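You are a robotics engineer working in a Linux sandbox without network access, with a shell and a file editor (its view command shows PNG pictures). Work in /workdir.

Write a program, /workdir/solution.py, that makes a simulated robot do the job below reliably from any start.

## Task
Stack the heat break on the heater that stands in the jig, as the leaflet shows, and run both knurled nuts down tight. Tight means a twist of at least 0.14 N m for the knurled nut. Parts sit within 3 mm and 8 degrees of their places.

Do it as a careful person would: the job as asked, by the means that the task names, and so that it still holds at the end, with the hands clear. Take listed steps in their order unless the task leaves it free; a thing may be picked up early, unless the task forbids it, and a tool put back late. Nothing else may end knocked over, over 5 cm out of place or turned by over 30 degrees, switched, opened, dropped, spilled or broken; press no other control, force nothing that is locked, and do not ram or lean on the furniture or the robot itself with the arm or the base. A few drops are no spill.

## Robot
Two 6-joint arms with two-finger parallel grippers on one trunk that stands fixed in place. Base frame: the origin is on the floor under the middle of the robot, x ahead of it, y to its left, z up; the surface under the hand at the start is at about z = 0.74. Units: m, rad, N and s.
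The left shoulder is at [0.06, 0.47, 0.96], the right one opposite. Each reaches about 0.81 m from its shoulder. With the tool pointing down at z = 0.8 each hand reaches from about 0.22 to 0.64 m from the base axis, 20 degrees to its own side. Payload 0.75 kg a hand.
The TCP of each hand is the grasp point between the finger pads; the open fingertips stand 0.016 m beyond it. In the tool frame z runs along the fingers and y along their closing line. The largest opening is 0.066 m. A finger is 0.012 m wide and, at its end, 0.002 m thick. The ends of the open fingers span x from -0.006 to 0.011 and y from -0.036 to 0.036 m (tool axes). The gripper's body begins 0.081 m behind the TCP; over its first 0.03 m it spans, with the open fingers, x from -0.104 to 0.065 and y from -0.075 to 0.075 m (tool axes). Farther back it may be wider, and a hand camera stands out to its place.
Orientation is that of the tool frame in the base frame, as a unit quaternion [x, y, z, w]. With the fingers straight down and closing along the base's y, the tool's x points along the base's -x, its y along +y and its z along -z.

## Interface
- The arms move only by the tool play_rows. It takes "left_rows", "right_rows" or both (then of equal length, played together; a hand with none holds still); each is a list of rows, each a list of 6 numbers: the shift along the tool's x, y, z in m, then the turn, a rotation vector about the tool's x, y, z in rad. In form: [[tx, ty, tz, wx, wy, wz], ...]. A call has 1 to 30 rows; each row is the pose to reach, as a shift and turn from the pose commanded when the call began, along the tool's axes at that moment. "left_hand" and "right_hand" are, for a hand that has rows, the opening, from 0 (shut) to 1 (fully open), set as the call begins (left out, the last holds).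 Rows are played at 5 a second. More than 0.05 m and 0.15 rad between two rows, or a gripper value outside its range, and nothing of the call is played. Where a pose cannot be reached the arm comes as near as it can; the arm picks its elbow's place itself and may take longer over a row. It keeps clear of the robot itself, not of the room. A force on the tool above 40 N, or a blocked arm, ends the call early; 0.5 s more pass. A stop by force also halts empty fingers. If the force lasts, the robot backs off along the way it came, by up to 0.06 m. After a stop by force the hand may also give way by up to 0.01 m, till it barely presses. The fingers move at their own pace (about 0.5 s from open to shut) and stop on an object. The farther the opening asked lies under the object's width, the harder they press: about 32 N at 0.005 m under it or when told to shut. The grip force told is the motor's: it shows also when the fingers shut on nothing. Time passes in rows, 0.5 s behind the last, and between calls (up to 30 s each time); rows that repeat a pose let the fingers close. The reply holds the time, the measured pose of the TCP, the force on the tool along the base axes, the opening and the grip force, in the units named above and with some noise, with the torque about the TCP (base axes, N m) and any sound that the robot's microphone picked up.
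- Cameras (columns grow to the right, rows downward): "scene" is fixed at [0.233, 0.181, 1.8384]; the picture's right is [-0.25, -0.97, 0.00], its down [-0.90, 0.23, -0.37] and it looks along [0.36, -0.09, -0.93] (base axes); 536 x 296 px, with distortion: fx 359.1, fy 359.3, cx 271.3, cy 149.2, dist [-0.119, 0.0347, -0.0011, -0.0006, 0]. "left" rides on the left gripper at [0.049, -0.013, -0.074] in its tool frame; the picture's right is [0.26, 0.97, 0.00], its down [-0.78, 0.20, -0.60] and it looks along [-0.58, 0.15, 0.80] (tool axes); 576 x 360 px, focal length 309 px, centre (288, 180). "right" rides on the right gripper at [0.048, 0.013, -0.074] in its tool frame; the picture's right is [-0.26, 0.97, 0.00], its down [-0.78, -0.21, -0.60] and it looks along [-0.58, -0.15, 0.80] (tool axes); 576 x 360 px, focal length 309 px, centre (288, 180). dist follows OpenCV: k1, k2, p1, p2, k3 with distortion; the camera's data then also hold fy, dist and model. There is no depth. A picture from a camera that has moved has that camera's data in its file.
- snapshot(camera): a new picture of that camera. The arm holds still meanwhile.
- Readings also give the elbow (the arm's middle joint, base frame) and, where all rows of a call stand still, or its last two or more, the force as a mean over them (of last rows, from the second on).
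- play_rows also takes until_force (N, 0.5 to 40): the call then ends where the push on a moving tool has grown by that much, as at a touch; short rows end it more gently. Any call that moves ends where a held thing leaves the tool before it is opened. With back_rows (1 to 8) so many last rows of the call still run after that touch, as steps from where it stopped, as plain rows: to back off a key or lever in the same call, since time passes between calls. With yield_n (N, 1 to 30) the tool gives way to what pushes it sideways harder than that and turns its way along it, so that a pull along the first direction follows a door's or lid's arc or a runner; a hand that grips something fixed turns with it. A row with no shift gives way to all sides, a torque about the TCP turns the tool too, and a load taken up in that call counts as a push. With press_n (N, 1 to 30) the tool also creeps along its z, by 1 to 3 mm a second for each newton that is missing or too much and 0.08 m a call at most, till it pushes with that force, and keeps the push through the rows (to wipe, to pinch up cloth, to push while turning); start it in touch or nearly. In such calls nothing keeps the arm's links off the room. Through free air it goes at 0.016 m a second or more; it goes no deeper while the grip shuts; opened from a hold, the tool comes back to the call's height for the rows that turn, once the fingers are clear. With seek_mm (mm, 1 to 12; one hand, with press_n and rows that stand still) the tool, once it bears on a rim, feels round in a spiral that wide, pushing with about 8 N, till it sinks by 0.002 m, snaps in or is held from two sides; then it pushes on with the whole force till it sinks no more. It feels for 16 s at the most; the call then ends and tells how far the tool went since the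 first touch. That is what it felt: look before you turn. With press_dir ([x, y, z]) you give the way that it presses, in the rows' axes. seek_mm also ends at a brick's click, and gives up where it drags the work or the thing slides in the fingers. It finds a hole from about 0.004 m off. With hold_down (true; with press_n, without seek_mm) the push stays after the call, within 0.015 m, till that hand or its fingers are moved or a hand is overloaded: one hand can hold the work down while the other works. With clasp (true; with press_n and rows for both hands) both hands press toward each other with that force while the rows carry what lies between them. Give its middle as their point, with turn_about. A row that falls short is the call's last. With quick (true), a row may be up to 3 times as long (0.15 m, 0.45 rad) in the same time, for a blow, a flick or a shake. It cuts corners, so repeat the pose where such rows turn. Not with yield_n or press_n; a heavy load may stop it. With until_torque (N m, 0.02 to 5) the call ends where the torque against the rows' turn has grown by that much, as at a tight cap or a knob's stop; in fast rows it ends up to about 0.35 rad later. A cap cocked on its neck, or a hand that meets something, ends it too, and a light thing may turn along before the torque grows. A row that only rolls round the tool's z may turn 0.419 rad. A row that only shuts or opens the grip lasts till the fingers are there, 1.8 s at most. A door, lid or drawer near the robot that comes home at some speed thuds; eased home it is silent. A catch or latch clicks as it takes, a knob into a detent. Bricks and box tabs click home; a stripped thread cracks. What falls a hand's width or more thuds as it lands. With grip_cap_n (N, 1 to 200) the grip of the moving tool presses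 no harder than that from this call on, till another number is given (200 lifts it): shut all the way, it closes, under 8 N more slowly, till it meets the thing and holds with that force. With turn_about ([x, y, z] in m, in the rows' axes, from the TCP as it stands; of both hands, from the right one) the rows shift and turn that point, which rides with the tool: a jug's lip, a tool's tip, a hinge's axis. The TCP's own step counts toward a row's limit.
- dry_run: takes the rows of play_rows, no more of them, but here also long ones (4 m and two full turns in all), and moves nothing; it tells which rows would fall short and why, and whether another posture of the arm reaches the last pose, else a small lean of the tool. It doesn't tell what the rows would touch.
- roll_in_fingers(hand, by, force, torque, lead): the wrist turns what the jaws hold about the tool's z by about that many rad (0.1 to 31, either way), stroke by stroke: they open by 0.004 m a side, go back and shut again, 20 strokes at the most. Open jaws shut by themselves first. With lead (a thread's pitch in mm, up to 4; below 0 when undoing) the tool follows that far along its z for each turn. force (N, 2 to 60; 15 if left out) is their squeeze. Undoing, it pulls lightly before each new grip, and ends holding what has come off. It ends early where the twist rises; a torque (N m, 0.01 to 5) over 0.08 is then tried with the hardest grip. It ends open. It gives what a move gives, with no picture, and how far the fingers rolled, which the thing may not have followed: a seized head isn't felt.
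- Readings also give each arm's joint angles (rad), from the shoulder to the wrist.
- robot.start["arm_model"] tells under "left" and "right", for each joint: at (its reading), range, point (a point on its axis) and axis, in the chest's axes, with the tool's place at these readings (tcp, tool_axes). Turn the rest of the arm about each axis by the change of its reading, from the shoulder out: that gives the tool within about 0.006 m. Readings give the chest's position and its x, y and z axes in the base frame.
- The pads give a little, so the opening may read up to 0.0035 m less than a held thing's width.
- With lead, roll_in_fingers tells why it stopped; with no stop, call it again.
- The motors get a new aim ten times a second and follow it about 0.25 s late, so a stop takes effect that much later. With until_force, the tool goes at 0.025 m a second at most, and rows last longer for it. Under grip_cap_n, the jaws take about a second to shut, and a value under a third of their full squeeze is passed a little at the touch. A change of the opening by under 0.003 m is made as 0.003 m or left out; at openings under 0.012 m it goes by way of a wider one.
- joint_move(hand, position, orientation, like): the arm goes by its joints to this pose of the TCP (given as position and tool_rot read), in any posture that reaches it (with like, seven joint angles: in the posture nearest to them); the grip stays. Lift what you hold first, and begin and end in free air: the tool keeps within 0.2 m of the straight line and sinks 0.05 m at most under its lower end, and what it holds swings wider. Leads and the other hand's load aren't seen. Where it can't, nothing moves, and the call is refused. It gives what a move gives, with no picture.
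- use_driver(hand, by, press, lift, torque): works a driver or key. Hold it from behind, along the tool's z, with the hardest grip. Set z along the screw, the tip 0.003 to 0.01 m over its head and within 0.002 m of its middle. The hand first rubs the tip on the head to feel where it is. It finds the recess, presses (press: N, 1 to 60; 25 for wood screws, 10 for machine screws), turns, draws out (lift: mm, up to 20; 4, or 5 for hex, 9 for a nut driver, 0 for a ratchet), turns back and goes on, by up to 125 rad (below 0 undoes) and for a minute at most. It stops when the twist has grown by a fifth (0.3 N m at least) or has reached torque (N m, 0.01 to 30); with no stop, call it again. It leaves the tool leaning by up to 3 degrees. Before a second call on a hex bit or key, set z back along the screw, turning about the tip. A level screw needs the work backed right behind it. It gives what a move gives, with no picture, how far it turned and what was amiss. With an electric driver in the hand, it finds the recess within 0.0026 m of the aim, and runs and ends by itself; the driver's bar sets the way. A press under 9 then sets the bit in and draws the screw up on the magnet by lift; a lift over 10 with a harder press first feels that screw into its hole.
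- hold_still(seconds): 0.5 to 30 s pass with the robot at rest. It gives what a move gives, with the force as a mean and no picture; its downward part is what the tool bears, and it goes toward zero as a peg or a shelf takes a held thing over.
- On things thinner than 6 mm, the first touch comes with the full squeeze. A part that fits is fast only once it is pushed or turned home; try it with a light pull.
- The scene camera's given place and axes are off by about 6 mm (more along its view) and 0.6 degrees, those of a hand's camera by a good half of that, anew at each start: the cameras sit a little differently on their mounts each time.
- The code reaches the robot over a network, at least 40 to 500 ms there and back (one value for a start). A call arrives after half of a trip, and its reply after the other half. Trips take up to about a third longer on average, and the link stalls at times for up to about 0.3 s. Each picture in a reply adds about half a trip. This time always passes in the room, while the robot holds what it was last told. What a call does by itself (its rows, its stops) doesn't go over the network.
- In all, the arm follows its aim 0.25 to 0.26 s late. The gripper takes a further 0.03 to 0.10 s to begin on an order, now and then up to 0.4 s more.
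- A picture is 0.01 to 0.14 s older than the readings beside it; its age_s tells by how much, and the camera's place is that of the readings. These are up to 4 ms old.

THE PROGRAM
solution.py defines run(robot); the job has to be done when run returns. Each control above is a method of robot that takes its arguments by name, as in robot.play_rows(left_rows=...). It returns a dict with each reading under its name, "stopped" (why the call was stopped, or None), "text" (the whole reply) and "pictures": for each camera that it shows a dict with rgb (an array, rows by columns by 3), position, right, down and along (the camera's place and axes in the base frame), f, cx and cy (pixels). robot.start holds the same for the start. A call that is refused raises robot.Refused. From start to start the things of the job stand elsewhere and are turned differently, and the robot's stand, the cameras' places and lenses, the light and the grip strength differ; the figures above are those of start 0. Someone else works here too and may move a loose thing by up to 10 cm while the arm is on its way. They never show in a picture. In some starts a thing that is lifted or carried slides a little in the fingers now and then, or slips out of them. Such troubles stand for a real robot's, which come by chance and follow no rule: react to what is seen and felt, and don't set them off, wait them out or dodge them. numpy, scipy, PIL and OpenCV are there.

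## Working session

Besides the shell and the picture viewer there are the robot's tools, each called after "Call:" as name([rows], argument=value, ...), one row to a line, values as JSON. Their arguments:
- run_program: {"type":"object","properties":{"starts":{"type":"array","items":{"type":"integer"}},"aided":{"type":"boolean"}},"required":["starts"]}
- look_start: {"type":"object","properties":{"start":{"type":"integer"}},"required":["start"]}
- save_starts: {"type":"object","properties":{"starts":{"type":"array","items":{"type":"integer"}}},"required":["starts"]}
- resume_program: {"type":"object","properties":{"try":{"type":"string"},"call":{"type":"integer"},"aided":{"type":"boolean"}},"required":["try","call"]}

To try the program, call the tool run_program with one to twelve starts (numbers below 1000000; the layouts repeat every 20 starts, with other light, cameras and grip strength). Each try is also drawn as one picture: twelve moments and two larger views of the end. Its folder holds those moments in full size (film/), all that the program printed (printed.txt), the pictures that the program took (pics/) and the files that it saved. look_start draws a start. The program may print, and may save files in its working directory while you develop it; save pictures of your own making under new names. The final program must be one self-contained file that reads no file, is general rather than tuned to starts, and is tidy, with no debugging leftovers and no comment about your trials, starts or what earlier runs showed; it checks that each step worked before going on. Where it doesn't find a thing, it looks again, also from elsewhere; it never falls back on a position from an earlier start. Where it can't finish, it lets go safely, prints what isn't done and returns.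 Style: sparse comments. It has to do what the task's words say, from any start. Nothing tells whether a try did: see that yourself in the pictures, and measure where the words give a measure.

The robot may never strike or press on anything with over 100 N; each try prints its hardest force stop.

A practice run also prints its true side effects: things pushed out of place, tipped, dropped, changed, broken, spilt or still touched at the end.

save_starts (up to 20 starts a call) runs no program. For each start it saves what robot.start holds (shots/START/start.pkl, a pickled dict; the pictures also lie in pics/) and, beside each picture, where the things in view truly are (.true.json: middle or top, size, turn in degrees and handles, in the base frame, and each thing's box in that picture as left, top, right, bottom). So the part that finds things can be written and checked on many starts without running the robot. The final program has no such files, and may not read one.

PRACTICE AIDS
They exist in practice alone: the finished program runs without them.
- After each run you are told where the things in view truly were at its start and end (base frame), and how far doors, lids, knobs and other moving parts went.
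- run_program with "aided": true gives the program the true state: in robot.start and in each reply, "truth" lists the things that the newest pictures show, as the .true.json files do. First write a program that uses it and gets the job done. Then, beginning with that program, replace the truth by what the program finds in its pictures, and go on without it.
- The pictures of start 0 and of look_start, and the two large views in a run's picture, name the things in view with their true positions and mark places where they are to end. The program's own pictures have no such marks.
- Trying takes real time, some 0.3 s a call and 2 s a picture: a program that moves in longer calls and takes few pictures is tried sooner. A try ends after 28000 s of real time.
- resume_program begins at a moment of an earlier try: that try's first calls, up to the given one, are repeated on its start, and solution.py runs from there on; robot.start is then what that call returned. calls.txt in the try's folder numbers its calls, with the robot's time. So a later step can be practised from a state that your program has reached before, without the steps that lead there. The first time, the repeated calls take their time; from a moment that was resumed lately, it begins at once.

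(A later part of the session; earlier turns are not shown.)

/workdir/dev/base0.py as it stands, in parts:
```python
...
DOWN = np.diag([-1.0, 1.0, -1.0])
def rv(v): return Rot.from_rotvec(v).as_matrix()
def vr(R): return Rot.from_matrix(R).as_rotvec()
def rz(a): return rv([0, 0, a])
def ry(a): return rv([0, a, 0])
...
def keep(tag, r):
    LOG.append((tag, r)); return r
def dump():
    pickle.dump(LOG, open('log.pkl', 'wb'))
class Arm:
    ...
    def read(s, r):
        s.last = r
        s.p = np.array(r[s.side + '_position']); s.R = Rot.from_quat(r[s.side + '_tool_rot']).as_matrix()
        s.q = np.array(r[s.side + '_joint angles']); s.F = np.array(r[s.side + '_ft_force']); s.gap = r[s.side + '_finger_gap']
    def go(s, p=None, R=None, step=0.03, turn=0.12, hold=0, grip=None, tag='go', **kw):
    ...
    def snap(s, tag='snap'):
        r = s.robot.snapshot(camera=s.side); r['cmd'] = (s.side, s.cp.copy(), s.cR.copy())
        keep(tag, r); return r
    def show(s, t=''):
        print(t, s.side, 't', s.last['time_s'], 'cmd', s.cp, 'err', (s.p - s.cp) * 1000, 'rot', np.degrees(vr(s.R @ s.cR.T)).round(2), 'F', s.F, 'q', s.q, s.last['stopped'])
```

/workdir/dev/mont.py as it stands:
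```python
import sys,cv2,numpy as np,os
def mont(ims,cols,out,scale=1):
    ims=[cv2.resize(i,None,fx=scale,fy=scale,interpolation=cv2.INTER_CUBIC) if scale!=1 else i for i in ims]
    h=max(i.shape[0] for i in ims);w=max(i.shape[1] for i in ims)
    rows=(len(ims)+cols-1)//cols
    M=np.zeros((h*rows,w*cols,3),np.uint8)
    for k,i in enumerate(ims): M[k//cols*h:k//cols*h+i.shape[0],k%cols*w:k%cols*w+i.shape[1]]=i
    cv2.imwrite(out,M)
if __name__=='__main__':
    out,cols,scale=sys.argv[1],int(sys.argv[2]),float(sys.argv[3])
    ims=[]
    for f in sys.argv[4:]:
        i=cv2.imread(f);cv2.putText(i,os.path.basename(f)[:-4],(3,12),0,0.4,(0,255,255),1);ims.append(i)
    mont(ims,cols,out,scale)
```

View /workdir/pics/m1.png

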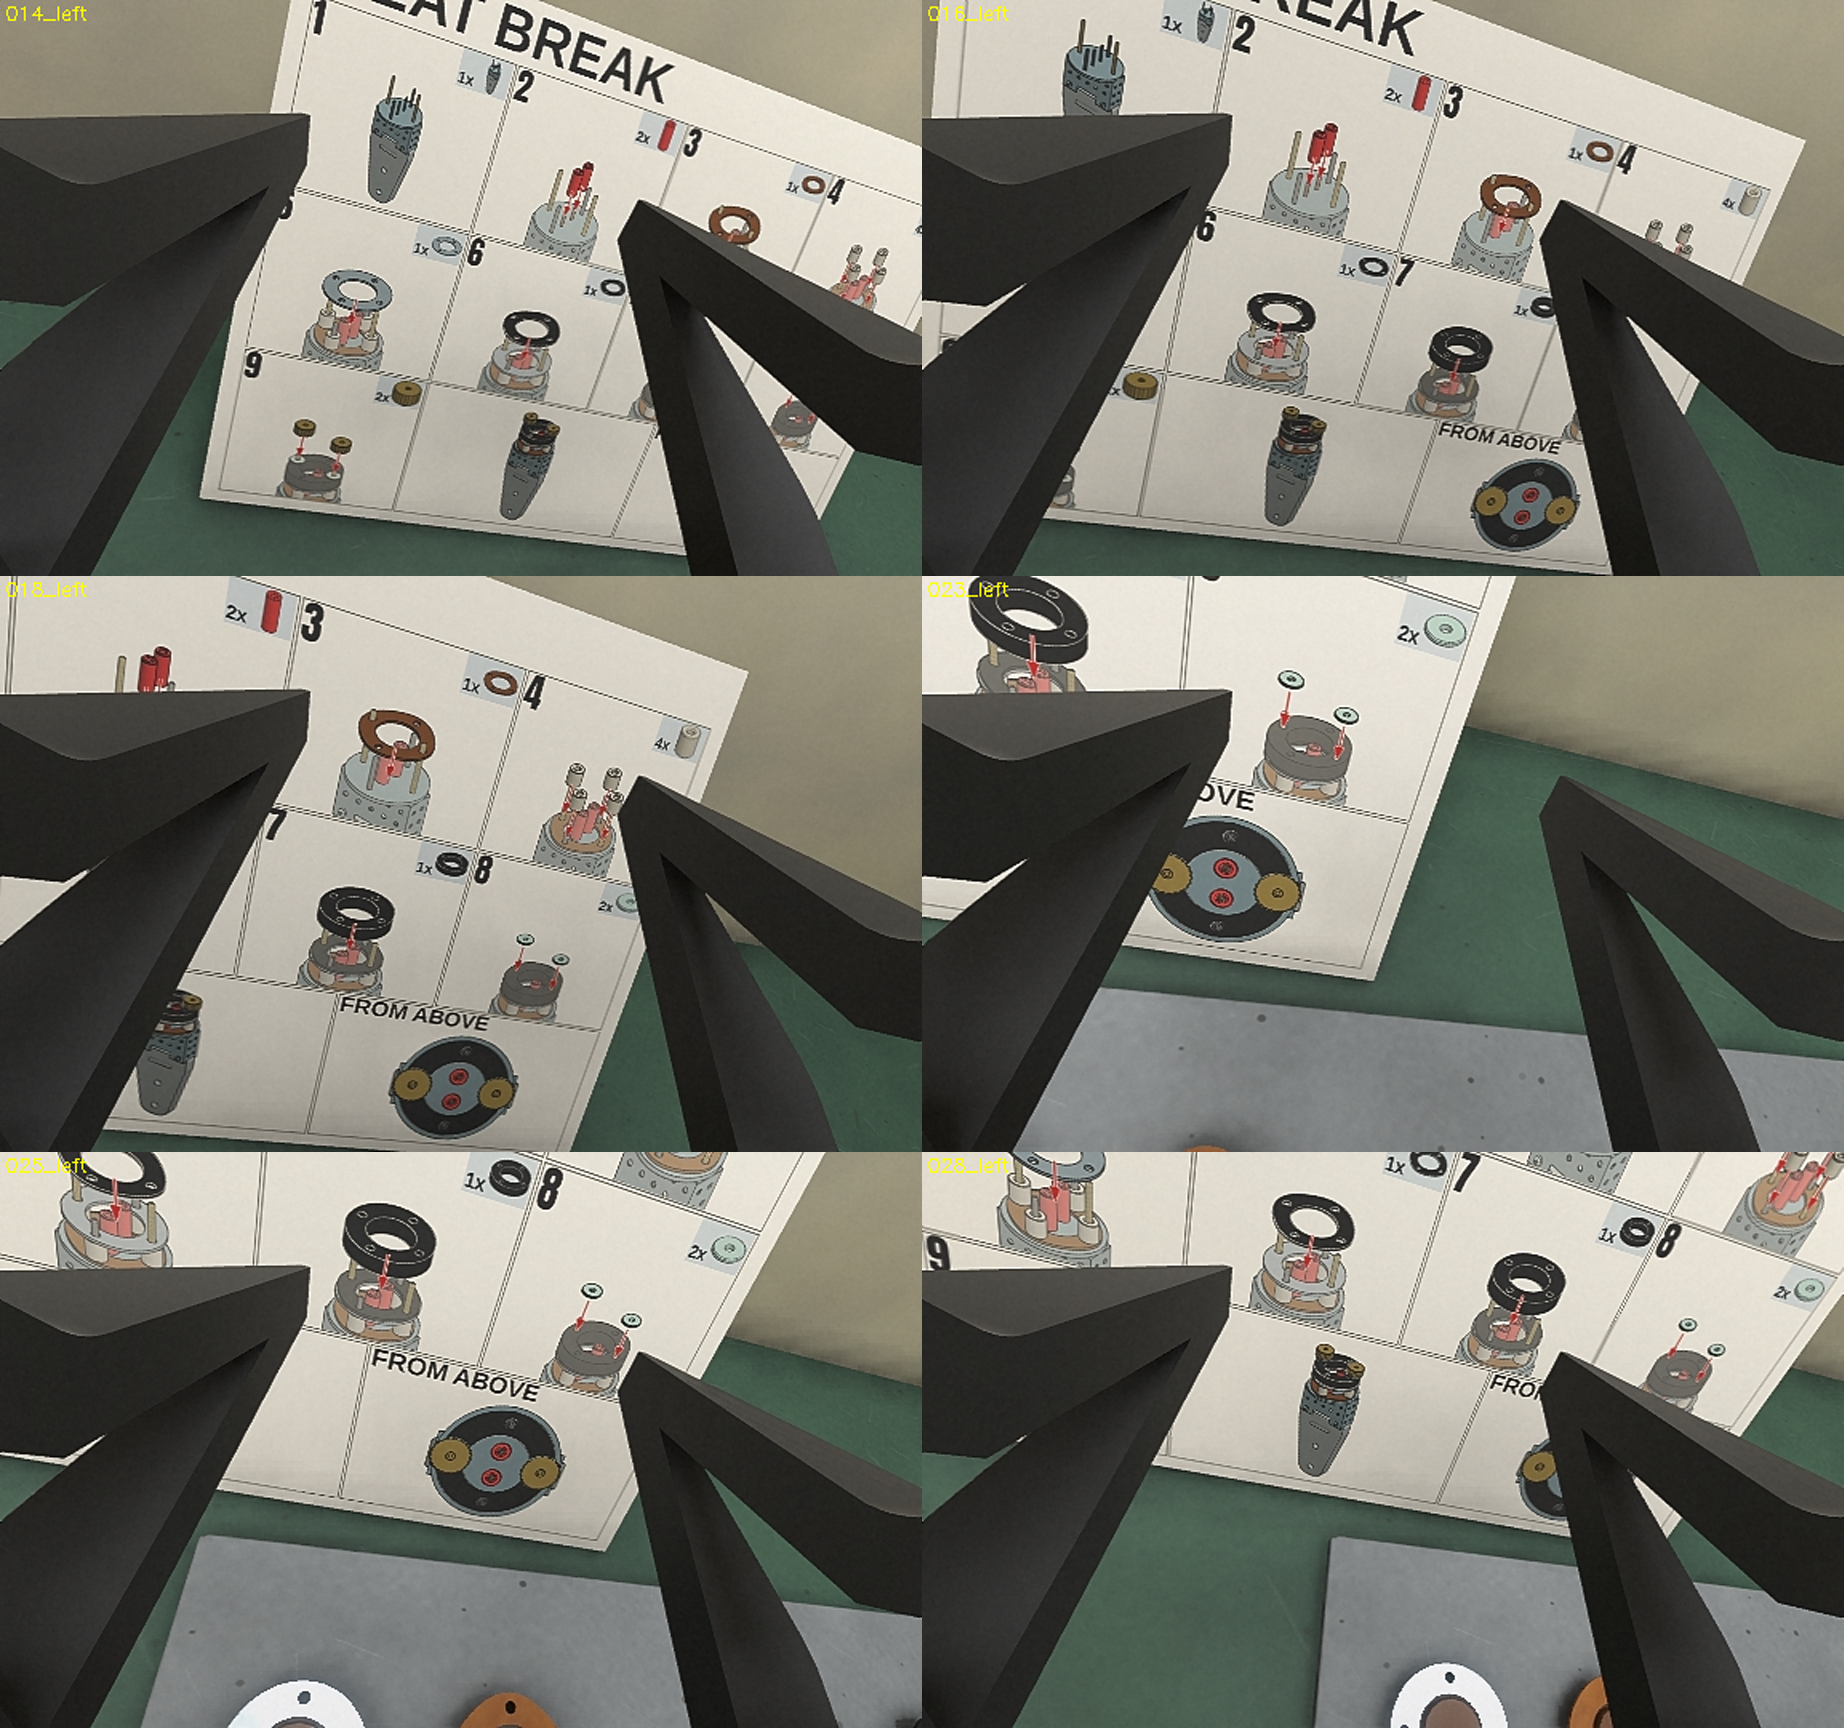

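View /workdir/pics/m2.png

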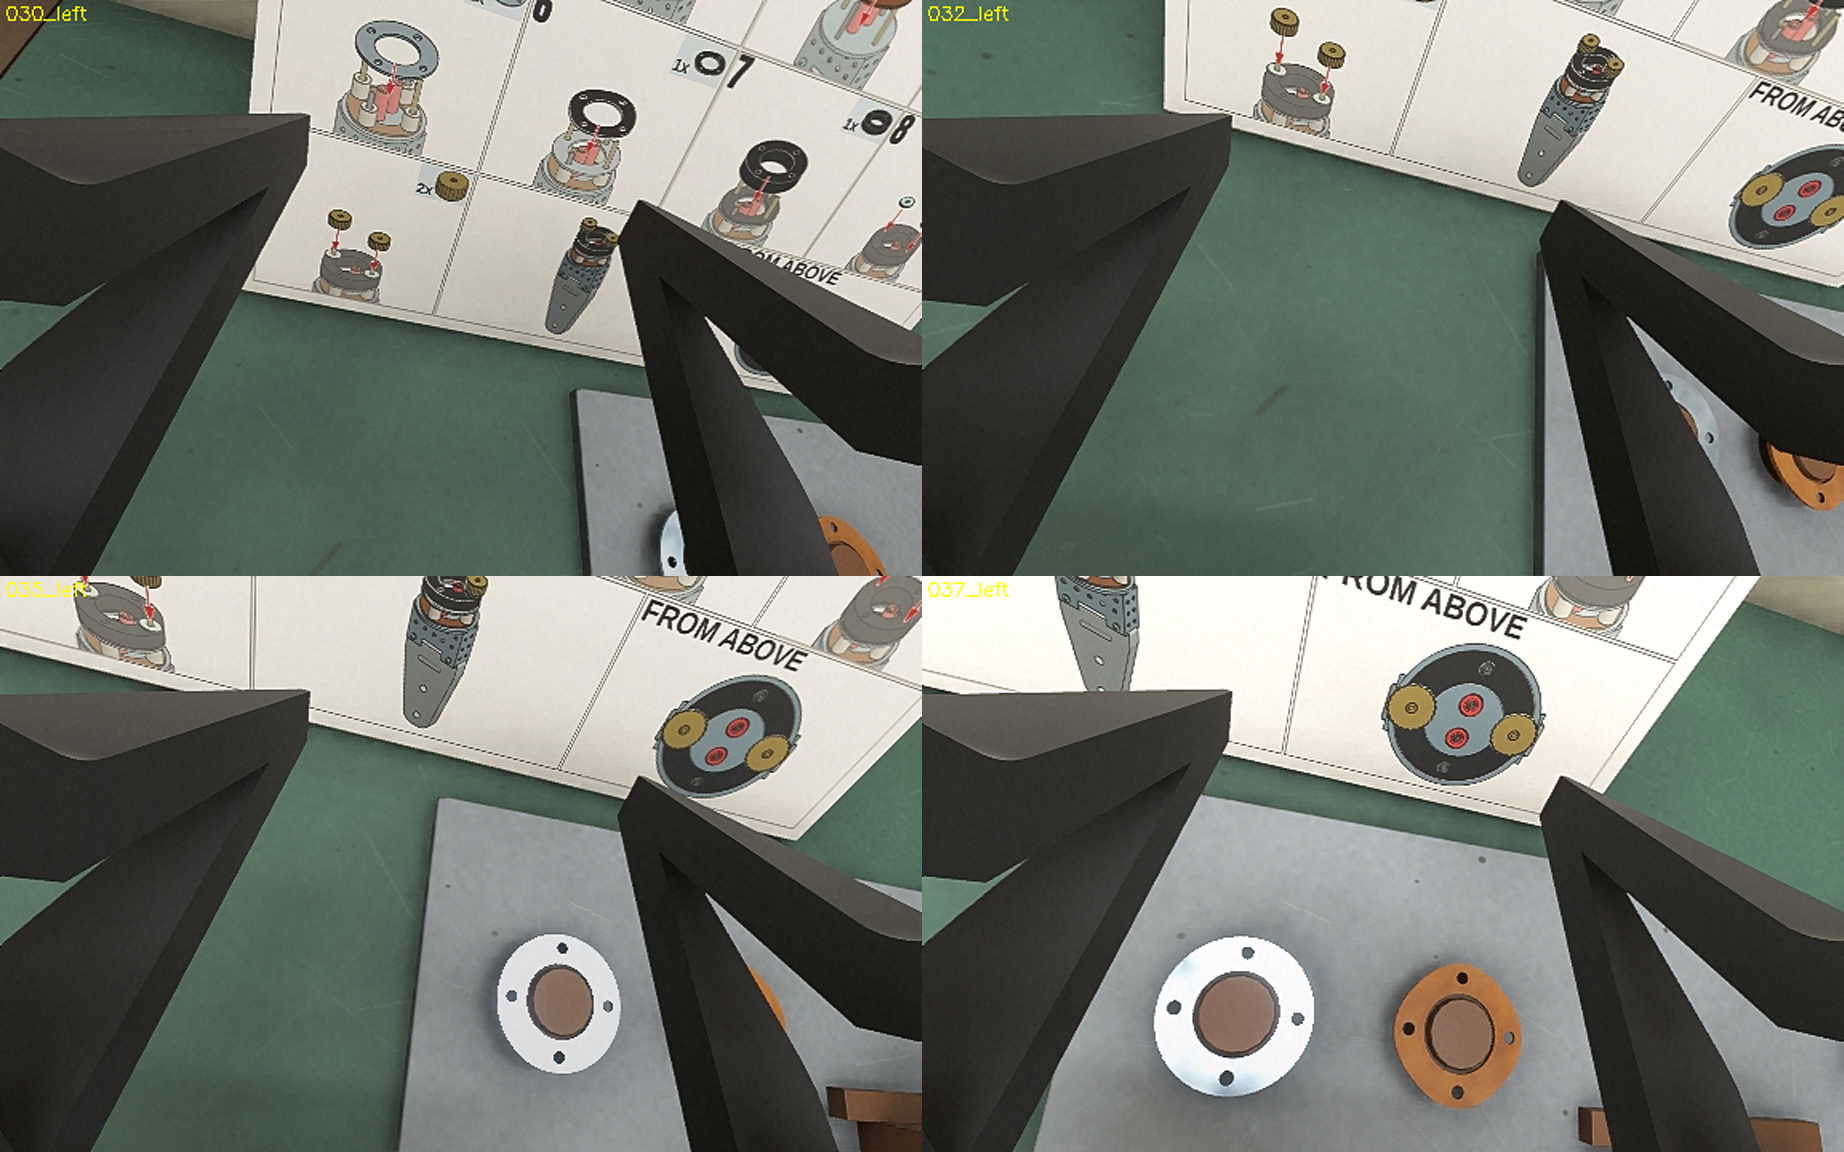

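```bash
cd /workdir
cat > dev/kin.py <<'E'
SGN = {'left': -1.0, 'right': 1.0}
LIM = np.array([[-3.054, 3.054], [-1.815, 1.2217], [0.25, 3.106], [-3.054, 3.054], [-1.8326, 2.199], [-3.054, 3.054]])
def rx(a): return rv([a, 0, 0])
def tool(h, t, top=False):
    R = rz(np.radians(h)) @ ry(-np.radians(t)) @ DOWN
    return R @ rz(np.pi) if top else R
HAND = np.array([[0, 0, 1.0], [0, 1, 0], [-1, 0, 0]])
def fk(side, q, full=False):
    s = SGN[side]
    p = np.array([0.06, -s * 0.47, 0.96]); A = []; P = []
    R = np.eye(3)
    for ax, a, off in (([0, 0, s], q[0], [0, 0, 0]), ([0, 1, 0], q[1], [0.05955, 0, 0.3]), ([0, 1, 0], q[2] - np.pi / 2, [0.2, 0, 0]),
                       ([s, 0, 0], q[3], [0.1, 0, 0]), ([0, 1, 0], q[4], [0.1, 0, 0]), ([s, 0, 0], q[5], [0.0998, 0, 0])):
        A.append(R @ ax); P.append(p)
        R = R @ rv(np.array(ax) * a); p = p + R @ off
    R = R @ HAND
    return (p, R, np.array(A), np.array(P)) if full else (p, R)
def ik(side, p, R):
    s = SGN[side]
    w = p - 0.1998 * R[:, 2] - [0.06, -s * 0.47, 0.96]
    yaw = np.arctan2(w[1], w[0]); r = np.hypot(w[0], w[1]); d = np.linalg.norm(w)
    L1, L2, b = np.hypot(0.05955, 0.3), 0.3, np.arctan2(0.05955, 0.3)
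    if d > L1 + L2: return np.full(6, np.nan)
    e = np.arccos((d * d - L1 * L1 - L2 * L2) / (2 * L1 * L2))
    q1 = np.arctan2(r, w[2]) - np.arctan2(L2 * np.sin(e), L1 + L2 * np.cos(e)) - b
    q2 = e + b
    M = (rz(yaw) @ ry(q1 + q2 - np.pi / 2)).T @ R @ HAND.T
    return np.array([s * yaw, q1, q2, s * np.arctan2(M[1, 0], -M[2, 0]), np.arccos(np.clip(M[0, 0], -1, 1)), s * np.arctan2(M[0, 1], M[0, 2])])
E
cat > dev/t.py <<'E'
exec(open('dev/base0.py').read()); exec(open('dev/kin.py').read())
np.set_printoptions(precision=2)
L=pickle.load(open('runs/003_start4/log.pkl','rb'))
for t,r in L[:12:2]:
    if 'time_s' in r:
      for side in ('left','right'):
        q=np.delete(r[side+'_joint angles'],2);p,R=fk(side,q)
        print((p-r[side+'_position'])*1000,np.degrees(vr(R@Rot.from_quat(r[side+'_tool_rot']).as_matrix().T)),ik(side,p,R)-q)
for t in (36,40,45):
  for h in (-70,-60,-45,-30,-20):
    print(t,h,[ik('left',np.array(p)-0.01*tool(h,t)[:,2],tool(h,t,True))[2:] for p in ([.554,-.008,.96],[.576,-.008,.95],[.554,-.03,.97],[.619,.122,.763],[.474,.112,.76])])
E
python3 dev/t.py
```

```text
[-0.21 -0.04 -0.16] [ 0.04  0.09 -0.06] [ 0.  0.  0.  0. -0.  0.]
[-0.14  0.02 -0.3 ] [-0.02  0.05 -0.03] [ 0.  0. -0.  0.  0.  0.]
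[-0.1  -0.09  0.32] [ 0.03  0.09 -0.05] [ 0.  0. -0. -0.  0. -0.]
[-0.14  0.02 -0.3 ] [-0.02  0.05 -0.03] [ 0.  0. -0.  0.  0.  0.]
[-0.2  -0.09 -0.48] [ 0.07  0.09 -0.07] [ 0.  0.  0. -0. -0.  0.]
[-0.14  0.02 -0.3 ] [-0.02  0.05 -0.03] [ 0.  0. -0.  0.  0.  0.]
36 -70 [array([0.38, 0.33, 1.23, 2.57]), array([nan, nan, nan, nan]), array([nan, nan, nan, nan]), array([0.91, 0.63, 0.8 , 1.98]), array([1.69, 1.04, 0.42, 1.59])]
36 -60 [array([0.58, 0.22, 1.07, 2.76]), array([nan, nan, nan, nan]), array([nan, nan, nan, nan]), array([1.03, 0.58, 0.64, 2.15]), array([1.74, 1.08, 0.28, 1.72])]
36 -45 [array([0.67, 0.01, 1.  , 3.12]), array([0.43, 0.03, 1.09, 3.09]), array([nan, nan, nan, nan]), array([1.14, 0.37, 0.46, 2.58]), array([1.78, 0.66, 0.09, 2.41])]
36 -30 [array([ 0.6 , -0.2 ,  1.06, -2.8 ]), array([ 0.29, -0.17,  1.19, -2.86]), array([nan, nan, nan, nan]), array([ 1.17, -0.06,  0.4 , -3.05]), array([ 1.77, -1.01,  0.17, -1.94])]
36 -20 [array([ 0.44, -0.31,  1.19, -2.6 ]), array([nan, nan, nan, nan]), array([nan, nan, nan, nan]), array([ 1.14, -0.35,  0.45, -2.62]), array([ 1.73, -1.08,  0.3 , -1.7 ])]
40 -70 [array([0.63, 0.4 , 1.04, 2.48]), array([0.24, 0.39, 1.21, 2.54]), array([nan, nan, nan, nan]), array([0.98, 0.76, 0.74, 1.85]), array([1.73, 1.3 , 0.42, 1.33])]
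40 -60 [array([0.76, 0.28, 0.91, 2.7 ]), array([0.57, 0.28, 0.99, 2.7 ]), array([0.51, 0.23, 1.04, 2.78]), array([1.1 , 0.74, 0.57, 1.99]), array([1.79, 1.49, 0.28, 1.31])]
40 -45 [array([0.83, 0.02, 0.83, 3.11]), array([0.68, 0.04, 0.89, 3.08]), array([ 0.61, -0.01,  0.96, -3.13]), array([1.21, 0.54, 0.36, 2.4 ]), array([1.83, 2.22, 0.08, 0.85])]
40 -30 [array([ 0.78, -0.25,  0.9 , -2.75]), array([ 0.62, -0.22,  0.95, -2.8 ]), array([ 0.5 , -0.24,  1.05, -2.76]), array([ 1.24, -0.1 ,  0.28, -3.01]), array([ 1.82, -1.73,  0.16, -1.21])]
40 -20 [array([ 0.67, -0.38,  1.01, -2.52]), array([ 0.46, -0.35,  1.08, -2.59]), array([nan, nan, nan, nan]), array([ 1.22, -0.51,  0.35, -2.46]), array([ 1.78, -1.45,  0.3 , -1.32])]
45 -70 [array([0.81, 0.51, 0.89, 2.37]), array([0.63, 0.5 , 0.96, 2.39]), array([0.61, 0.45, 0.97, 2.47]), array([1.05, 0.95, 0.7 , 1.67]), array([1.77, 1.59, 0.46, 1.03])]
45 -60 [array([0.92, 0.37, 0.75, 2.61]), array([0.78, 0.37, 0.8 , 2.6 ]), array([0.75, 0.31, 0.83, 2.7 ]), array([1.18, 0.99, 0.52, 1.75]), array([1.84, 1.92, 0.34, 0.88])]
45 -45 [array([0.99, 0.02, 0.65, 3.11]), array([0.87, 0.05, 0.69, 3.07]), array([ 0.82, -0.01,  0.75, -3.13]), array([1.29, 0.92, 0.26, 2.03]), array([1.88, 2.79, 0.21, 0.27])]
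45 -30 [array([ 0.94, -0.33,  0.73, -2.67]), array([ 0.82, -0.29,  0.75, -2.72]), array([ 0.75, -0.32,  0.84, -2.68]), array([ 1.32, -0.24,  0.13, -2.87]), array([ 1.87, -2.32,  0.25, -0.62])]
45 -20 [array([ 0.84, -0.49,  0.86, -2.41]), array([ 0.71, -0.45,  0.88, -2.47]), array([ 0.59, -0.46,  0.99, -2.46]), array([ 1.3 , -0.89,  0.24, -2.07]), array([ 1.83, -1.85,  0.36, -0.91])]
```

```bash
cd /workdir && cat >> dev/kin.py <<'E'
def play(s, poses, tag='go', grip=None, **kw):
    while poses:
        rows = []
        for p, R in poses[:30]:
            w = vr(s.cR.T @ R)
            if np.linalg.norm(w) > 2.2: break
            rows.append([float(x) for x in np.r_[s.cR.T @ (p - s.cp), w]])
        a = {s.side + '_rows': rows}
        if grip is not None: a[s.side + '_hand'] = grip
        r = s.robot.play_rows(**a, **kw)
        s.cp, s.cR = poses[len(rows) - 1]; poses = poses[len(rows):]
        s.read(r); r['cmd'] = (s.side, s.cp.copy(), s.cR.copy()); keep(tag, r)
        if 'out of reach' in r['text']: print('REACH', r['text'])
        if r['stopped']: break
    return r
def goj(s, p, R, **kw):
    q0 = ik(s.side, s.cp, s.cR); q1 = ik(s.side, np.array(p, float), R)
    assert np.all(q1 > LIM[:, 0]) and np.all(q1 < LIM[:, 1]), q1
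    n = 1
    while True:
        P = [fk(s.side, q0 + (q1 - q0) * i / n) for i in range(n + 1)]
        if all(np.linalg.norm(a[0] - b[0]) < 0.03 and np.linalg.norm(vr(a[1].T @ b[1])) < 0.115 for a, b in zip(P, P[1:])): break
        n += 1
    return play(s, P[1:] + P[-1:], **kw)
Arm.play = play; Arm.goj = goj
E
cat > dev/e2.py <<'E'
def run(robot):
    for side in ('left', 'right'):
        A = Arm(robot, side); s = SGN[side]
        H = np.array([0.554, -0.008, 0.0])
        def v(p, h, t, top, **kw):
            try:
                A.goj(p, tool(s * h, t, top), **kw); A.show(f'{h} {t} {top}'); A.snap(f'{side} {h} {t} {top}')
            except AssertionError as e: print('skip', p, h, t, e)
        v([0.45, -s * 0.17, 1.03], 40, 10, False)
        v([0.45, -s * 0.17, 0.88], 20, 0, False)
        v([0.45, -s * 0.15, 0.82], 10, 0, False)
        v([0.45, -s * 0.17, 1.03], 40, 10, False)
        v(H + [-0.02, -s * 0.02, 1.0], 44, 40, False)
        v(H + [0, 0, 0.985], 44, 42, False)
        v(H + [0, 0, 0.985], 44, 42, False, grip=0.18)
        v(H + [-0.07, -s * 0.07, 0.96], 44, 20, False, grip=1)
        v(H + [-0.05, -s * 0.05, 0.92], 44, 45, False)
        v([0.45, -s * 0.22, 1.03], 60, 30, False)
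        v([0.45, -s * 0.22, 1.03], 60, 30, True)
        v(H + [0, 0, 1.03], 60, 50, True)
        v(H + [0, 0, 0.985], 60, 42, True)
        v(H + [0, 0, 0.975], 60, 42, True)
        v(H + [0, 0, 0.975], 60, 42, True, grip=0.18)
        v(H + [0, 0, 0.975], 60, 42, True, grip=0.0)
        v(H + [0, 0, 0.975], 60, 42, True, grip=0.6)
        v(H + [0, 0, 0.975], 80, 60, True, grip=1)
        v(H + [0, 0, 0.975], 60, 70, True, grip=1)
        v([0.5, -s * 0.17, 1.0], 60, 42, True)
        v([0.53, -s * 0.17, 0.9], 55, 38, True)
        v([0.619, -s * 0.13 - .008, 0.82], 50, 38, True)
        v([0.619, -s * 0.22 - .008, 0.82], 50, 38, True)
        v([0.529, -s * 0.20 - .008, 0.82], 60, 36, True)
        v([0.51, -s * 0.13 - .008, 0.82], 60, 36, True)
        v([0.45, -s * 0.22, 1.03], 60, 30, True)
    dump()
E
cat dev/base0.py dev/kin.py dev/e2.py > solution.py
```

```text
(no output)
```

Call:
run_program(starts=[4], aided=true)

```text
start 4: the program ran to its end; ended at 137 s after 106 calls; force stops 0; side effects: none; picture: runs/004_start4/film.png
truly, at the start (base frame, m): brown fibre ring middle [0.619, 0.122, 0.763], turned -90.0 degrees; steel backing ring middle [0.619, 0.212, 0.763], turned -90.0 degrees; black fibre ring middle [0.619, -0.138, 0.763], turned -90.0 degrees; thick black collar middle [0.619, -0.228, 0.756], turned -90.0 degrees; ceramic spacer middle [0.529, 0.112, 0.757], turned -90.0 degrees; ceramic spacer middle [0.529, 0.162, 0.757], turned -90.0 degrees; ceramic spacer middle [0.474, 0.112, 0.757], turned -90.0 degrees; ceramic spacer middle [0.474, 0.162, 0.757], turned -90.0 degrees; red terminal sleeve middle [0.529, 0.217, 0.762], turned -90.0 degrees; wide washer middle [0.529, -0.128, 0.763], turned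 -90.0 degrees; red terminal sleeve middle [0.474, 0.217, 0.762], turned -90.0 degrees; wide washer middle [0.474, -0.128, 0.763], turned -90.0 degrees; knurled nut middle [0.529, -0.193, 0.756], turned -90.0 degrees; knurled nut middle [0.474, -0.193, 0.756], turned -90.0 degrees; upright heater middle [0.554, -0.008, 0.85], turned -90.0 degrees; heat break kit board middle [0.544, -0.008, 0.798], turned -90.0 degrees
truly, at the end (base frame, m): brown fibre ring middle [0.619, 0.122, 0.763], turned -90.0 degrees; steel backing ring middle [0.619, 0.212, 0.763], turned -90.0 degrees; black fibre ring middle [0.619, -0.138, 0.763], turned -90.0 degrees; thick black collar middle [0.619, -0.228, 0.756], turned -90.0 degrees; ceramic spacer middle [0.529, 0.112, 0.757], turned -90.0 degrees; ceramic spacer middle [0.529, 0.162, 0.757], turned -90.0 degrees; ceramic spacer middle [0.474, 0.112, 0.757], turned -90.0 degrees; ceramic spacer middle [0.474, 0.162, 0.757], turned -90.0 degrees; red terminal sleeve middle [0.529, 0.217, 0.762], turned -90.0 degrees; wide washer middle [0.529, -0.128, 0.763], turned -90.0 degrees; red terminal sleeve middle [0.474, 0.217, 0.762], turned -90.0 degrees; wide washer middle [0.474, -0.128, 0.763], turned -90.0 degrees; knurled nut middle [0.529, -0.193, 0.756], turned -90.0 degrees; knurled nut middle [0.474, -0.193, 0.756], turned -90.0 degrees; upright heater middle [0.554, -0.008, 0.85], turned -90.0 degrees; heat break kit board middle [0.544, -0.008, 0.798], turned -90.0 degrees
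 0.358 0.981 2.398] None
60 50 True right t 104.5 cmd [ 0.554 -0.008  1.03 ] err [-0.2 -2.5 -1.7] rot [-0.24  0.58  0.03] F [-6.6 -5.6 -0.9] q [0.663 0.663 0.    0.913 0.422 0.785 2.58 ] None
60 42 True right t 106.4 cmd [ 0.554 -0.008  0.985] err [-0.2 -3.9 -1. ] rot [ 0.13  0.61 -0.22] F [-6.3 -5.8 -1.2] q [0.674 0.75  0.    0.84  0.325 0.883 2.655] None
60 42 True right t 108.1 cmd [ 0.554 -0.008  0.975] err [ 2.3 -2.2  4.7] rot [ 0.42  0.19 -0.29] F [0.2 0.8 2.5] q [0.674 0.759 0.    0.843 0.332 0.862 2.648] None
60 42 True right t 110.2 cmd [ 0.554 -0.008  0.975] err [ 1.8 -2.2  1.7] rot [ 0.31  0.59 -0.3 ] F [-2.9 -2.7  0.4] q [0.674 0.763 0.    0.843 0.332 0.867 2.649] None
60 42 True right t 112.0 cmd [ 0.554 -0.008  0.975] err [ 2.2 -2.3  1.6] rot [ 0.33  0.35 -0.38] F [2.8 0.2 1.4] q [0.674 0.763 0.    0.845 0.33  0.862 2.649] None
60 42 True right t 113.9 cmd [ 0.554 -0.008  0.975] err [ 1.9 -2.6  0.5] rot [ 0.26  0.39 -0.21] F [2.1 2.  2.3] q [0.674 0.763 0.    0.848 0.332 0.86  2.644] None
80 60 True right t 116.3 cmd [ 0.554 -0.008  0.975] err [-1.5  2.2  1.7] rot [ 0.35  0.14 -0.02] F [1.6 0.8 1.4] q [0.565 0.78  0.    0.979 1.042 0.841 1.796] None
60 70 True right t 118.7 cmd [ 0.554 -0.008  0.975] err [  3.9  -1.7 -14. ] rot [-0.32  1.63 -0.16] F [ 6.5  4.  -2.2] q [0.635 0.663 0.    1.344 1.667 0.389 1.332] None
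60 42 True right t 121.7 cmd [ 0.5  -0.17  1.  ] err [-1.   3.3 -7.9] rot [0.27 0.97 0.37] F [ 4.6  2.9 -0.4] q [0.461 0.257 0.    1.632 0.62  0.719 2.192] None
55 38 True right t 124.0 cmd [ 0.53 -0.17  0.9 ] err [-1.4  0.   4. ] rot [ 0.51  0.25 -0.02] F [-0.8 -0.7  1. ] q [0.461 0.443 0.    1.632 0.618 0.55  2.197] None
50 38 True right t 126.5 cmd [ 0.619 -0.138  0.82 ] err [-4.1  1.1 -1.4] rot [0.2  0.74 0.12] F [-5.7 -3.1  1.8] q [0.463 0.857 0.    1.178 0.508 0.55  2.374] None
50 38 True right t 128.7 cmd [ 0.619 -0.228  0.82 ] err [ -4.5   3.9 -12.7] rot [0.42 1.65 0.2 ] F [ 6.3  1.7 -2.8] q [0.304 0.778 0.    1.375 0.724 0.548 2.033] None
60 36 True right t 130.9 cmd [ 0.529 -0.208  0.82 ] err [-0.9 -0.2 -9.1] rot [ 0.29  1.3  -0.43] F [ 4.9  2.2 -2.9] q [0.368 0.602 0.    1.7   0.888 0.51  1.754] None
60 36 True right t 133.0 cmd [ 0.51  -0.138  0.82 ] err [-2.5 -1.3 -0.1] rot [0.37 0.52 0.29] F [-4.1 -2.6  1.9] q [0.527 0.609 0.    1.649 0.785 0.442 1.974] None
60 30 True right t 136.2 cmd [ 0.45 -0.22  1.03] err [-0.4  2.2 -4.7] rot [0.25 0.91 0.48] F [ 3.3  1.9 -0.3] q [0.447 0.087 0.    1.667 0.363 0.986 2.396] None
```

```bash
cd /workdir && cat > dev/lg.py <<'E'
import pickle,glob,cv2,numpy as np,sys
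sys.path.insert(0,'/workdir/dev')
from mont import mont
def load(n): return pickle.load(open(glob.glob(f'/workdir/runs/{int(n):03d}_*/log.pkl')[0],'rb'))
def snaps(n):
    out=[];last=None
    for t,r in load(n):
        if 'time_s' in r: last=r
        for k,c in r.get('pictures',{}).items():
            out.append(dict(c,tag=t,side=k,rd=last,truth=r.get('truth'),cmd=r.get('cmd')))
    return out
def lab(c,i):
    im=c['rgb'][:,:,::-1].copy();cv2.putText(im,f"{i} {c['tag']}",(3,12),0,0.4,(0,255,255),1);return im
if __name__=='__main__':
    S=snaps(sys.argv[1]);cols=int(sys.argv[2]);sc=float(sys.argv[3])
    idx=eval(sys.argv[4])
    mont([lab(S[i],i) for i in idx],cols,sys.argv[5] if len(sys.argv)>5 else '/workdir/pics/m.png',sc)
E
python3 dev/lg.py 4 3 1 "[1,2,4,5,6,7,8,11,13,14,15,18]"
```

```text
(no output)
```

View /workdir/pics/m.png

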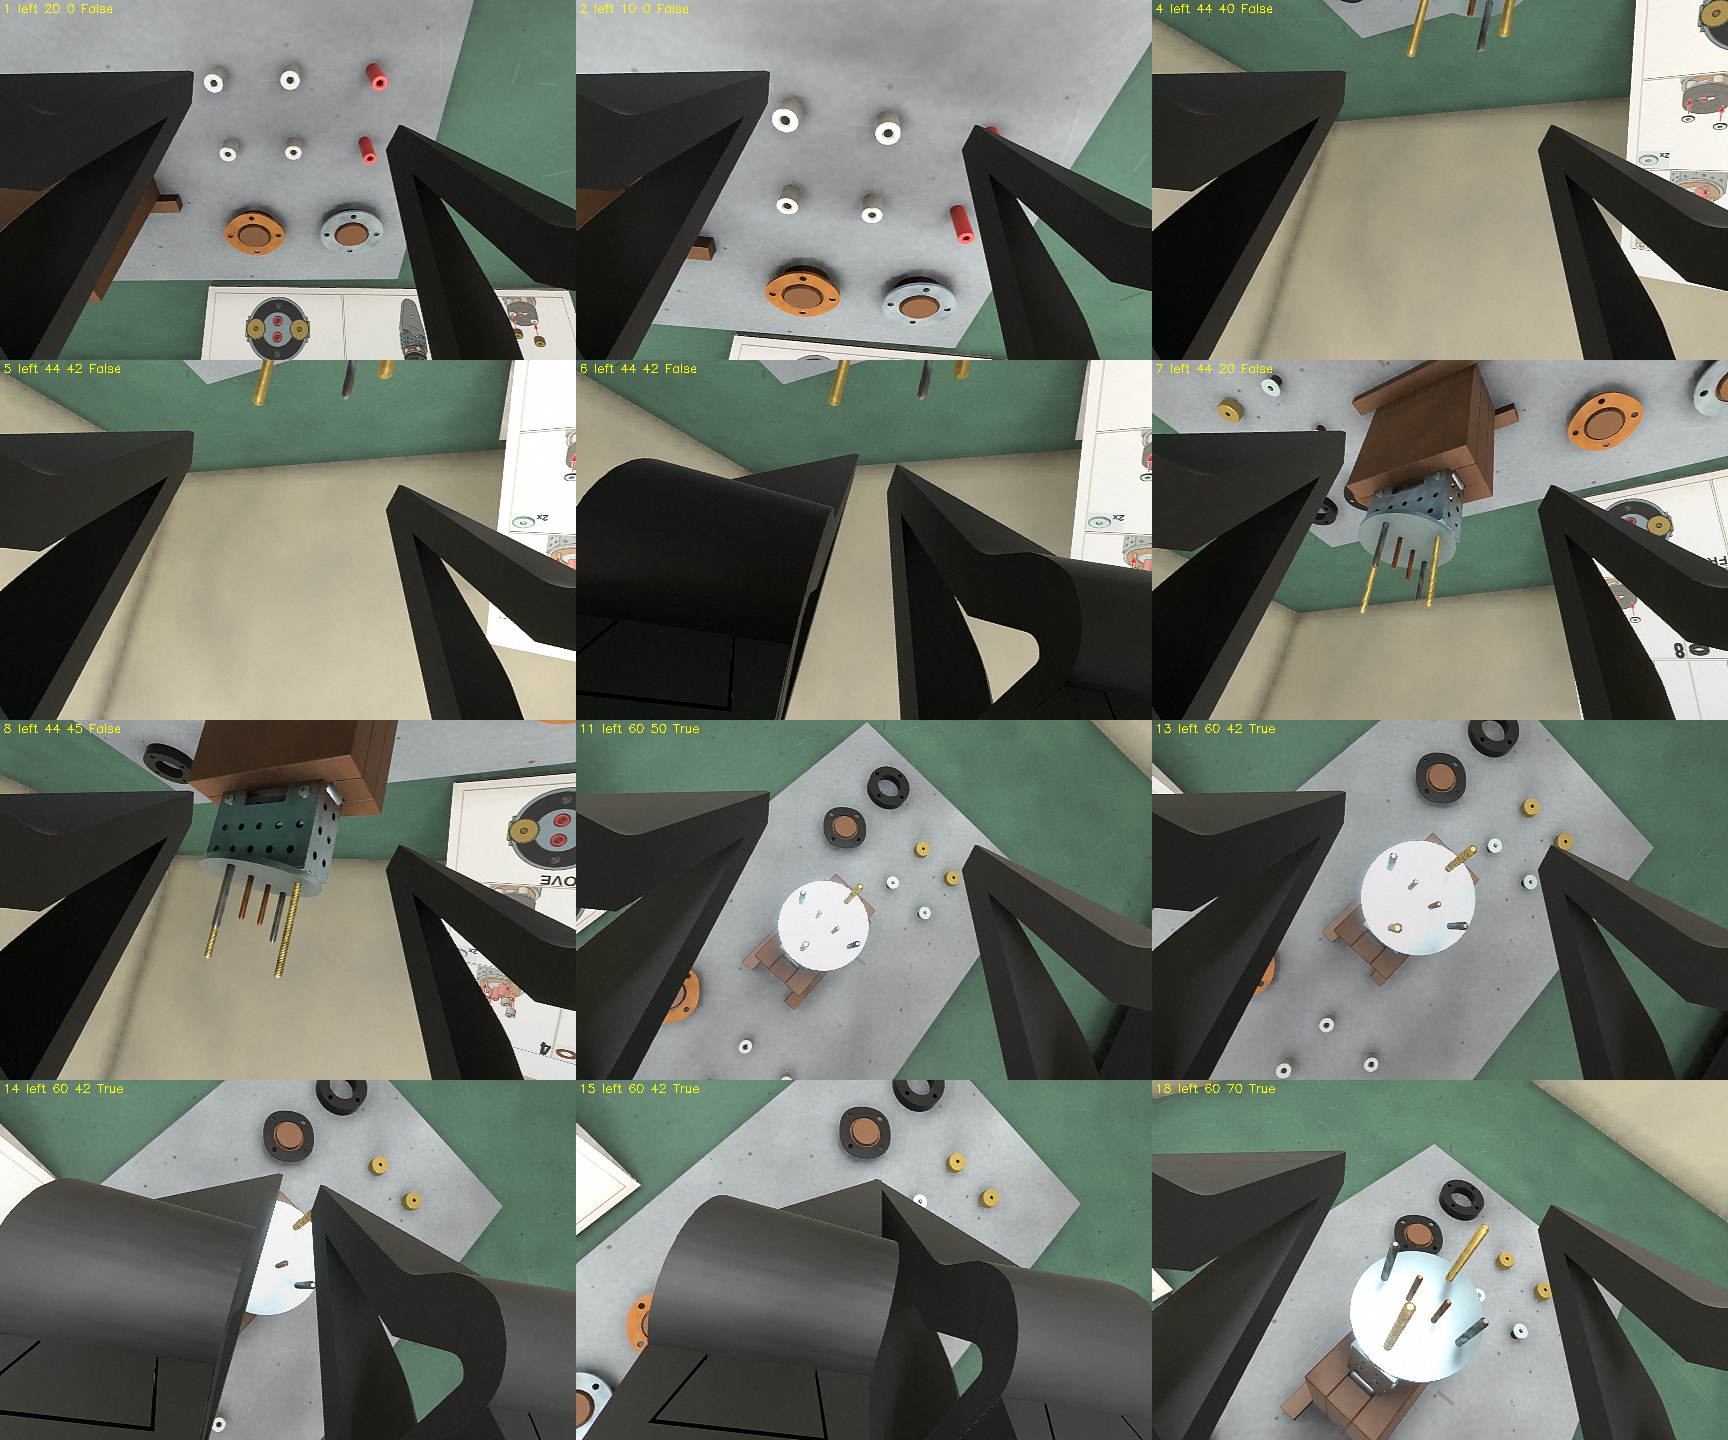

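```bash
cd /workdir && cat > dev/e3.py <<'E'
def run(robot):
    A = Arm(robot, 'left'); s = -1
    def sh(t):
        qc = ik(A.side, A.cp, A.cR); qm = ik(A.side, A.p, A.R)
        print('%-8s %5.1f' % (t, A.last['time_s']), 'err', ((A.p - A.cp) * 1000).round(1), 'pos', ((A.p - P) * 1000).round(1), 'dq', ((np.delete(A.q, 2) - qc) * 1000).round(0), 'q', np.delete(A.q, 2), 'F', A.F)
    P = np.array([0.554, -0.008, 0.98])
    A.goj([0.45, 0.17, 1.03], tool(-40, 10))
    A.goj(P, tool(-44, 45)); sh('arrive')
    for i in range(4):
        A.read(robot.hold_still(seconds=1)); sh('still')
    for i in range(6):
        A.go(); sh('zero')
    A.go(hold=15); sh('zero15')
    A.go(hold=15); sh('zero15')
    for d in ([1, -1, 0], [-1, 1, 0], [1, 1, 0], [-1, -1, 0], [0, 0, -1.41], [0, 0, 1.41]):
        for i in range(6):
            A.go(A.cp + np.array(d) * 0.001); sh(''.join('+' if x > 0 else '-' if x < 0 else '0' for x in d))
    A.go(P + [0, 0, 0.02], hold=10); sh('up h10')
    A.go(P, hold=10); sh('dn h10')
    A.go(P + [0, 0, 0.02], step=0.001); sh('up slow')
    A.go(P, step=0.001); sh('dn slow')
    print(A.last['text'])
    dump()
E
cat dev/base0.py dev/kin.py dev/e3.py > solution.py
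```

```text
(no output)
```

Call:
run_program(starts=[4])

```text
start 4: the program ran to its end; ended at 79 s after 54 calls; force stops 0; side effects: none; picture: runs/005_start4/film.png
truly, at the start (base frame, m): brown fibre ring middle [0.619, 0.122, 0.763], turned -90.0 degrees; steel backing ring middle [0.619, 0.212, 0.763], turned -90.0 degrees; black fibre ring middle [0.619, -0.138, 0.763], turned -90.0 degrees; thick black collar middle [0.619, -0.228, 0.756], turned -90.0 degrees; ceramic spacer middle [0.529, 0.112, 0.757], turned -90.0 degrees; ceramic spacer middle [0.529, 0.162, 0.757], turned -90.0 degrees; ceramic spacer middle [0.474, 0.112, 0.757], turned -90.0 degrees; ceramic spacer middle [0.474, 0.162, 0.757], turned -90.0 degrees; red terminal sleeve middle [0.529, 0.217, 0.762], turned -90.0 degrees; wide washer middle [0.529, -0.128, 0.763], turned -90.0 degrees; red terminal sleeve middle [0.474, 0.217, 0.762], turned -90.0 degrees; wide washer middle [0.474, -0.128, 0.763], turned -90.0 degrees; knurled nut middle [0.529, -0.193, 0.756], turned -90.0 degrees; knurled nut middle [0.474, -0.193, 0.756], turned -90.0 degrees; upright heater middle [0.554, -0.008, 0.85], turned -90.0 degrees; heat break kit board middle [0.544, -0.008, 0.798], turned -90.0 degrees
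truly, at the end (base frame, m): brown fibre ring middle [0.619, 0.122, 0.763], turned -90.0 degrees; steel backing ring middle [0.619, 0.212, 0.763], turned -90.0 degrees; black fibre ring middle [0.619, -0.138, 0.763], turned -90.0 degrees; thick black collar middle [0.619, -0.228, 0.756], turned -90.0 degrees; ceramic spacer middle [0.529, 0.112, 0.757], turned -90.0 degrees; ceramic spacer middle [0.529, 0.162, 0.757], turned -90.0 degrees; ceramic spacer middle [0.474, 0.112, 0.757], turned -90.0 degrees; ceramic spacer middle [0.474, 0.162, 0.757], turned -90.0 degrees; red terminal sleeve middle [0.529, 0.217, 0.762], turned -90.0 degrees; wide washer middle [0.529, -0.128, 0.763], turned -90.0 degrees; red terminal sleeve middle [0.474, 0.217, 0.762], turned -90.0 degrees; wide washer middle [0.474, -0.128, 0.763], turned -90.0 degrees; knurled nut middle [0.529, -0.193, 0.756], turned -90.0 degrees; knurled nut middle [0.474, -0.193, 0.756], turned -90.0 degrees; upright heater middle [0.554, -0.008, 0.85], turned -90.0 degrees; heat break kit board middle [0.544, -0.008, 0.798], turned -90.0 degrees
os [  3.3   0.6 -16.2] dq [ -5.  25. -28.   4.  22.  -7.] q [ 0.764  0.771  0.887  0.003  0.717 -0.005] F [ 4.8 -4.2  0.3]
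00+       57.8 err [  2.6   1.1 -11.5] pos [  2.6   1.1 -18.6] dq [ -5.  26. -18.   4.  17.  -7.] q [ 0.764  0.771  0.894  0.003  0.716 -0.005] F [ 2.9 -1.6 -1.2]
00+       58.8 err [  2.5   1.3 -13.2] pos [  2.5   1.3 -18.8] dq [ -5.  26. -14.   4.  14.  -7.] q [ 0.764  0.771  0.894  0.003  0.717 -0.005] F [ 3.1 -1.7 -1.6]
00+       59.8 err [  1.7   1.8 -15.2] pos [  1.7   1.8 -19.4] dq [ -5.  27. -10.   4.  13.  -7.] q [ 0.764  0.771  0.894  0.003  0.721 -0.005] F [ 2.  -1.8 -1.4]
00+       60.8 err [  1.6   1.9 -16.8] pos [  1.6   1.9 -19.6] dq [-5. 27. -7.  4. 11. -7.] q [ 0.764  0.771  0.894  0.003  0.723 -0.005] F [ 5.7 -3.6 -0.9]
00+       61.8 err [  1.4   2.5 -19. ] pos [  1.4   2.5 -20.4] dq [-5. 28. -3.  4. 12. -7.] q [ 0.764  0.771  0.894  0.003  0.728 -0.005] F [ 2.9 -2.7 -2.5]
00+       62.8 err [  1.1   2.7 -19.7] pos [  1.1   2.7 -19.7] dq [-5. 28. -3.  4. 12. -7.] q [ 0.764  0.771  0.89   0.003  0.733 -0.005] F [ 0.3  0.3 -3.6]
up h10    65.7 err [  2.    2.2 -20.4] pos [ 2.   2.2 -0.4] dq [ -5.  32. -11.   4.  19.  -7.] q [ 0.764  0.771  0.822  0.003  0.803 -0.005] F [-0.2  0.1 -2.7]
dn h10    68.7 err [  2.3   1.3 -12.6] pos [  2.3   1.3 -12.6] dq [ -5.  25. -17.   4.  17.  -7.] q [ 0.764  0.768  0.876  0.003  0.738 -0.005] F [ 6.9 -7.2  0.8]
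up slow   73.7 err [  1.6   1.9 -19.5] pos [1.6 1.9 0.5] dq [-5. 31. -7.  4. 14. -5.] q [ 0.764  0.77   0.826  0.003  0.798 -0.003] F [ 2.  -1.  -1.6]
dn slow   78.7 err [ 2.7  1.  -9.8] pos [ 2.7  1.  -9.8] dq [ -5.  25. -22.   4.  19.  -7.] q [ 0.764  0.768  0.871  0.003  0.74  -0.005] F [ 6.2 -6.3  1.3]
time_s: 78.7
left_position: [0.5567, -0.007, 0.9702]
left_tool_rot: [0.347, 0.861, -0.139, 0.346]
left_ft_force: [6.2, -6.3, 1.3]
left_torque: [0.07, 0.06, 0.0]
left_finger_gap: 0.0659
left_grip_force: 0.0
left_joint angles: [0.764, 0.768, 0.0, 0.871, 0.003, 0.74, -0.005]
left_elbow: [0.241, 0.296, 1.134]
right_position: [0.2664, -0.1138, 1.1069]
right_tool_rot: [-0.002, 1.0, -0.009, -0.006]
right_ft_force: [-0.8, -0.5, -0.8]
right_torque: [0.06, -0.04, -0.05]
right_finger_gap: 0.0659
right_grip_force: 0.0
right_joint angles: [1.045, 0.22, 0.0, 1.127, 0.002, 1.817, 1.042]
right_elbow: [0.122, -0.3631, 1.2403]
left joints allow a turn about the tool's z of: [2.967, -2.967]
chest position: [-0.0002, -0.0001, 0.96]
chest axes: [[1.0, 0.0, 0.0], [0.0, 1.0, 0.0], [0.0, 0.0, 1.0]]
```

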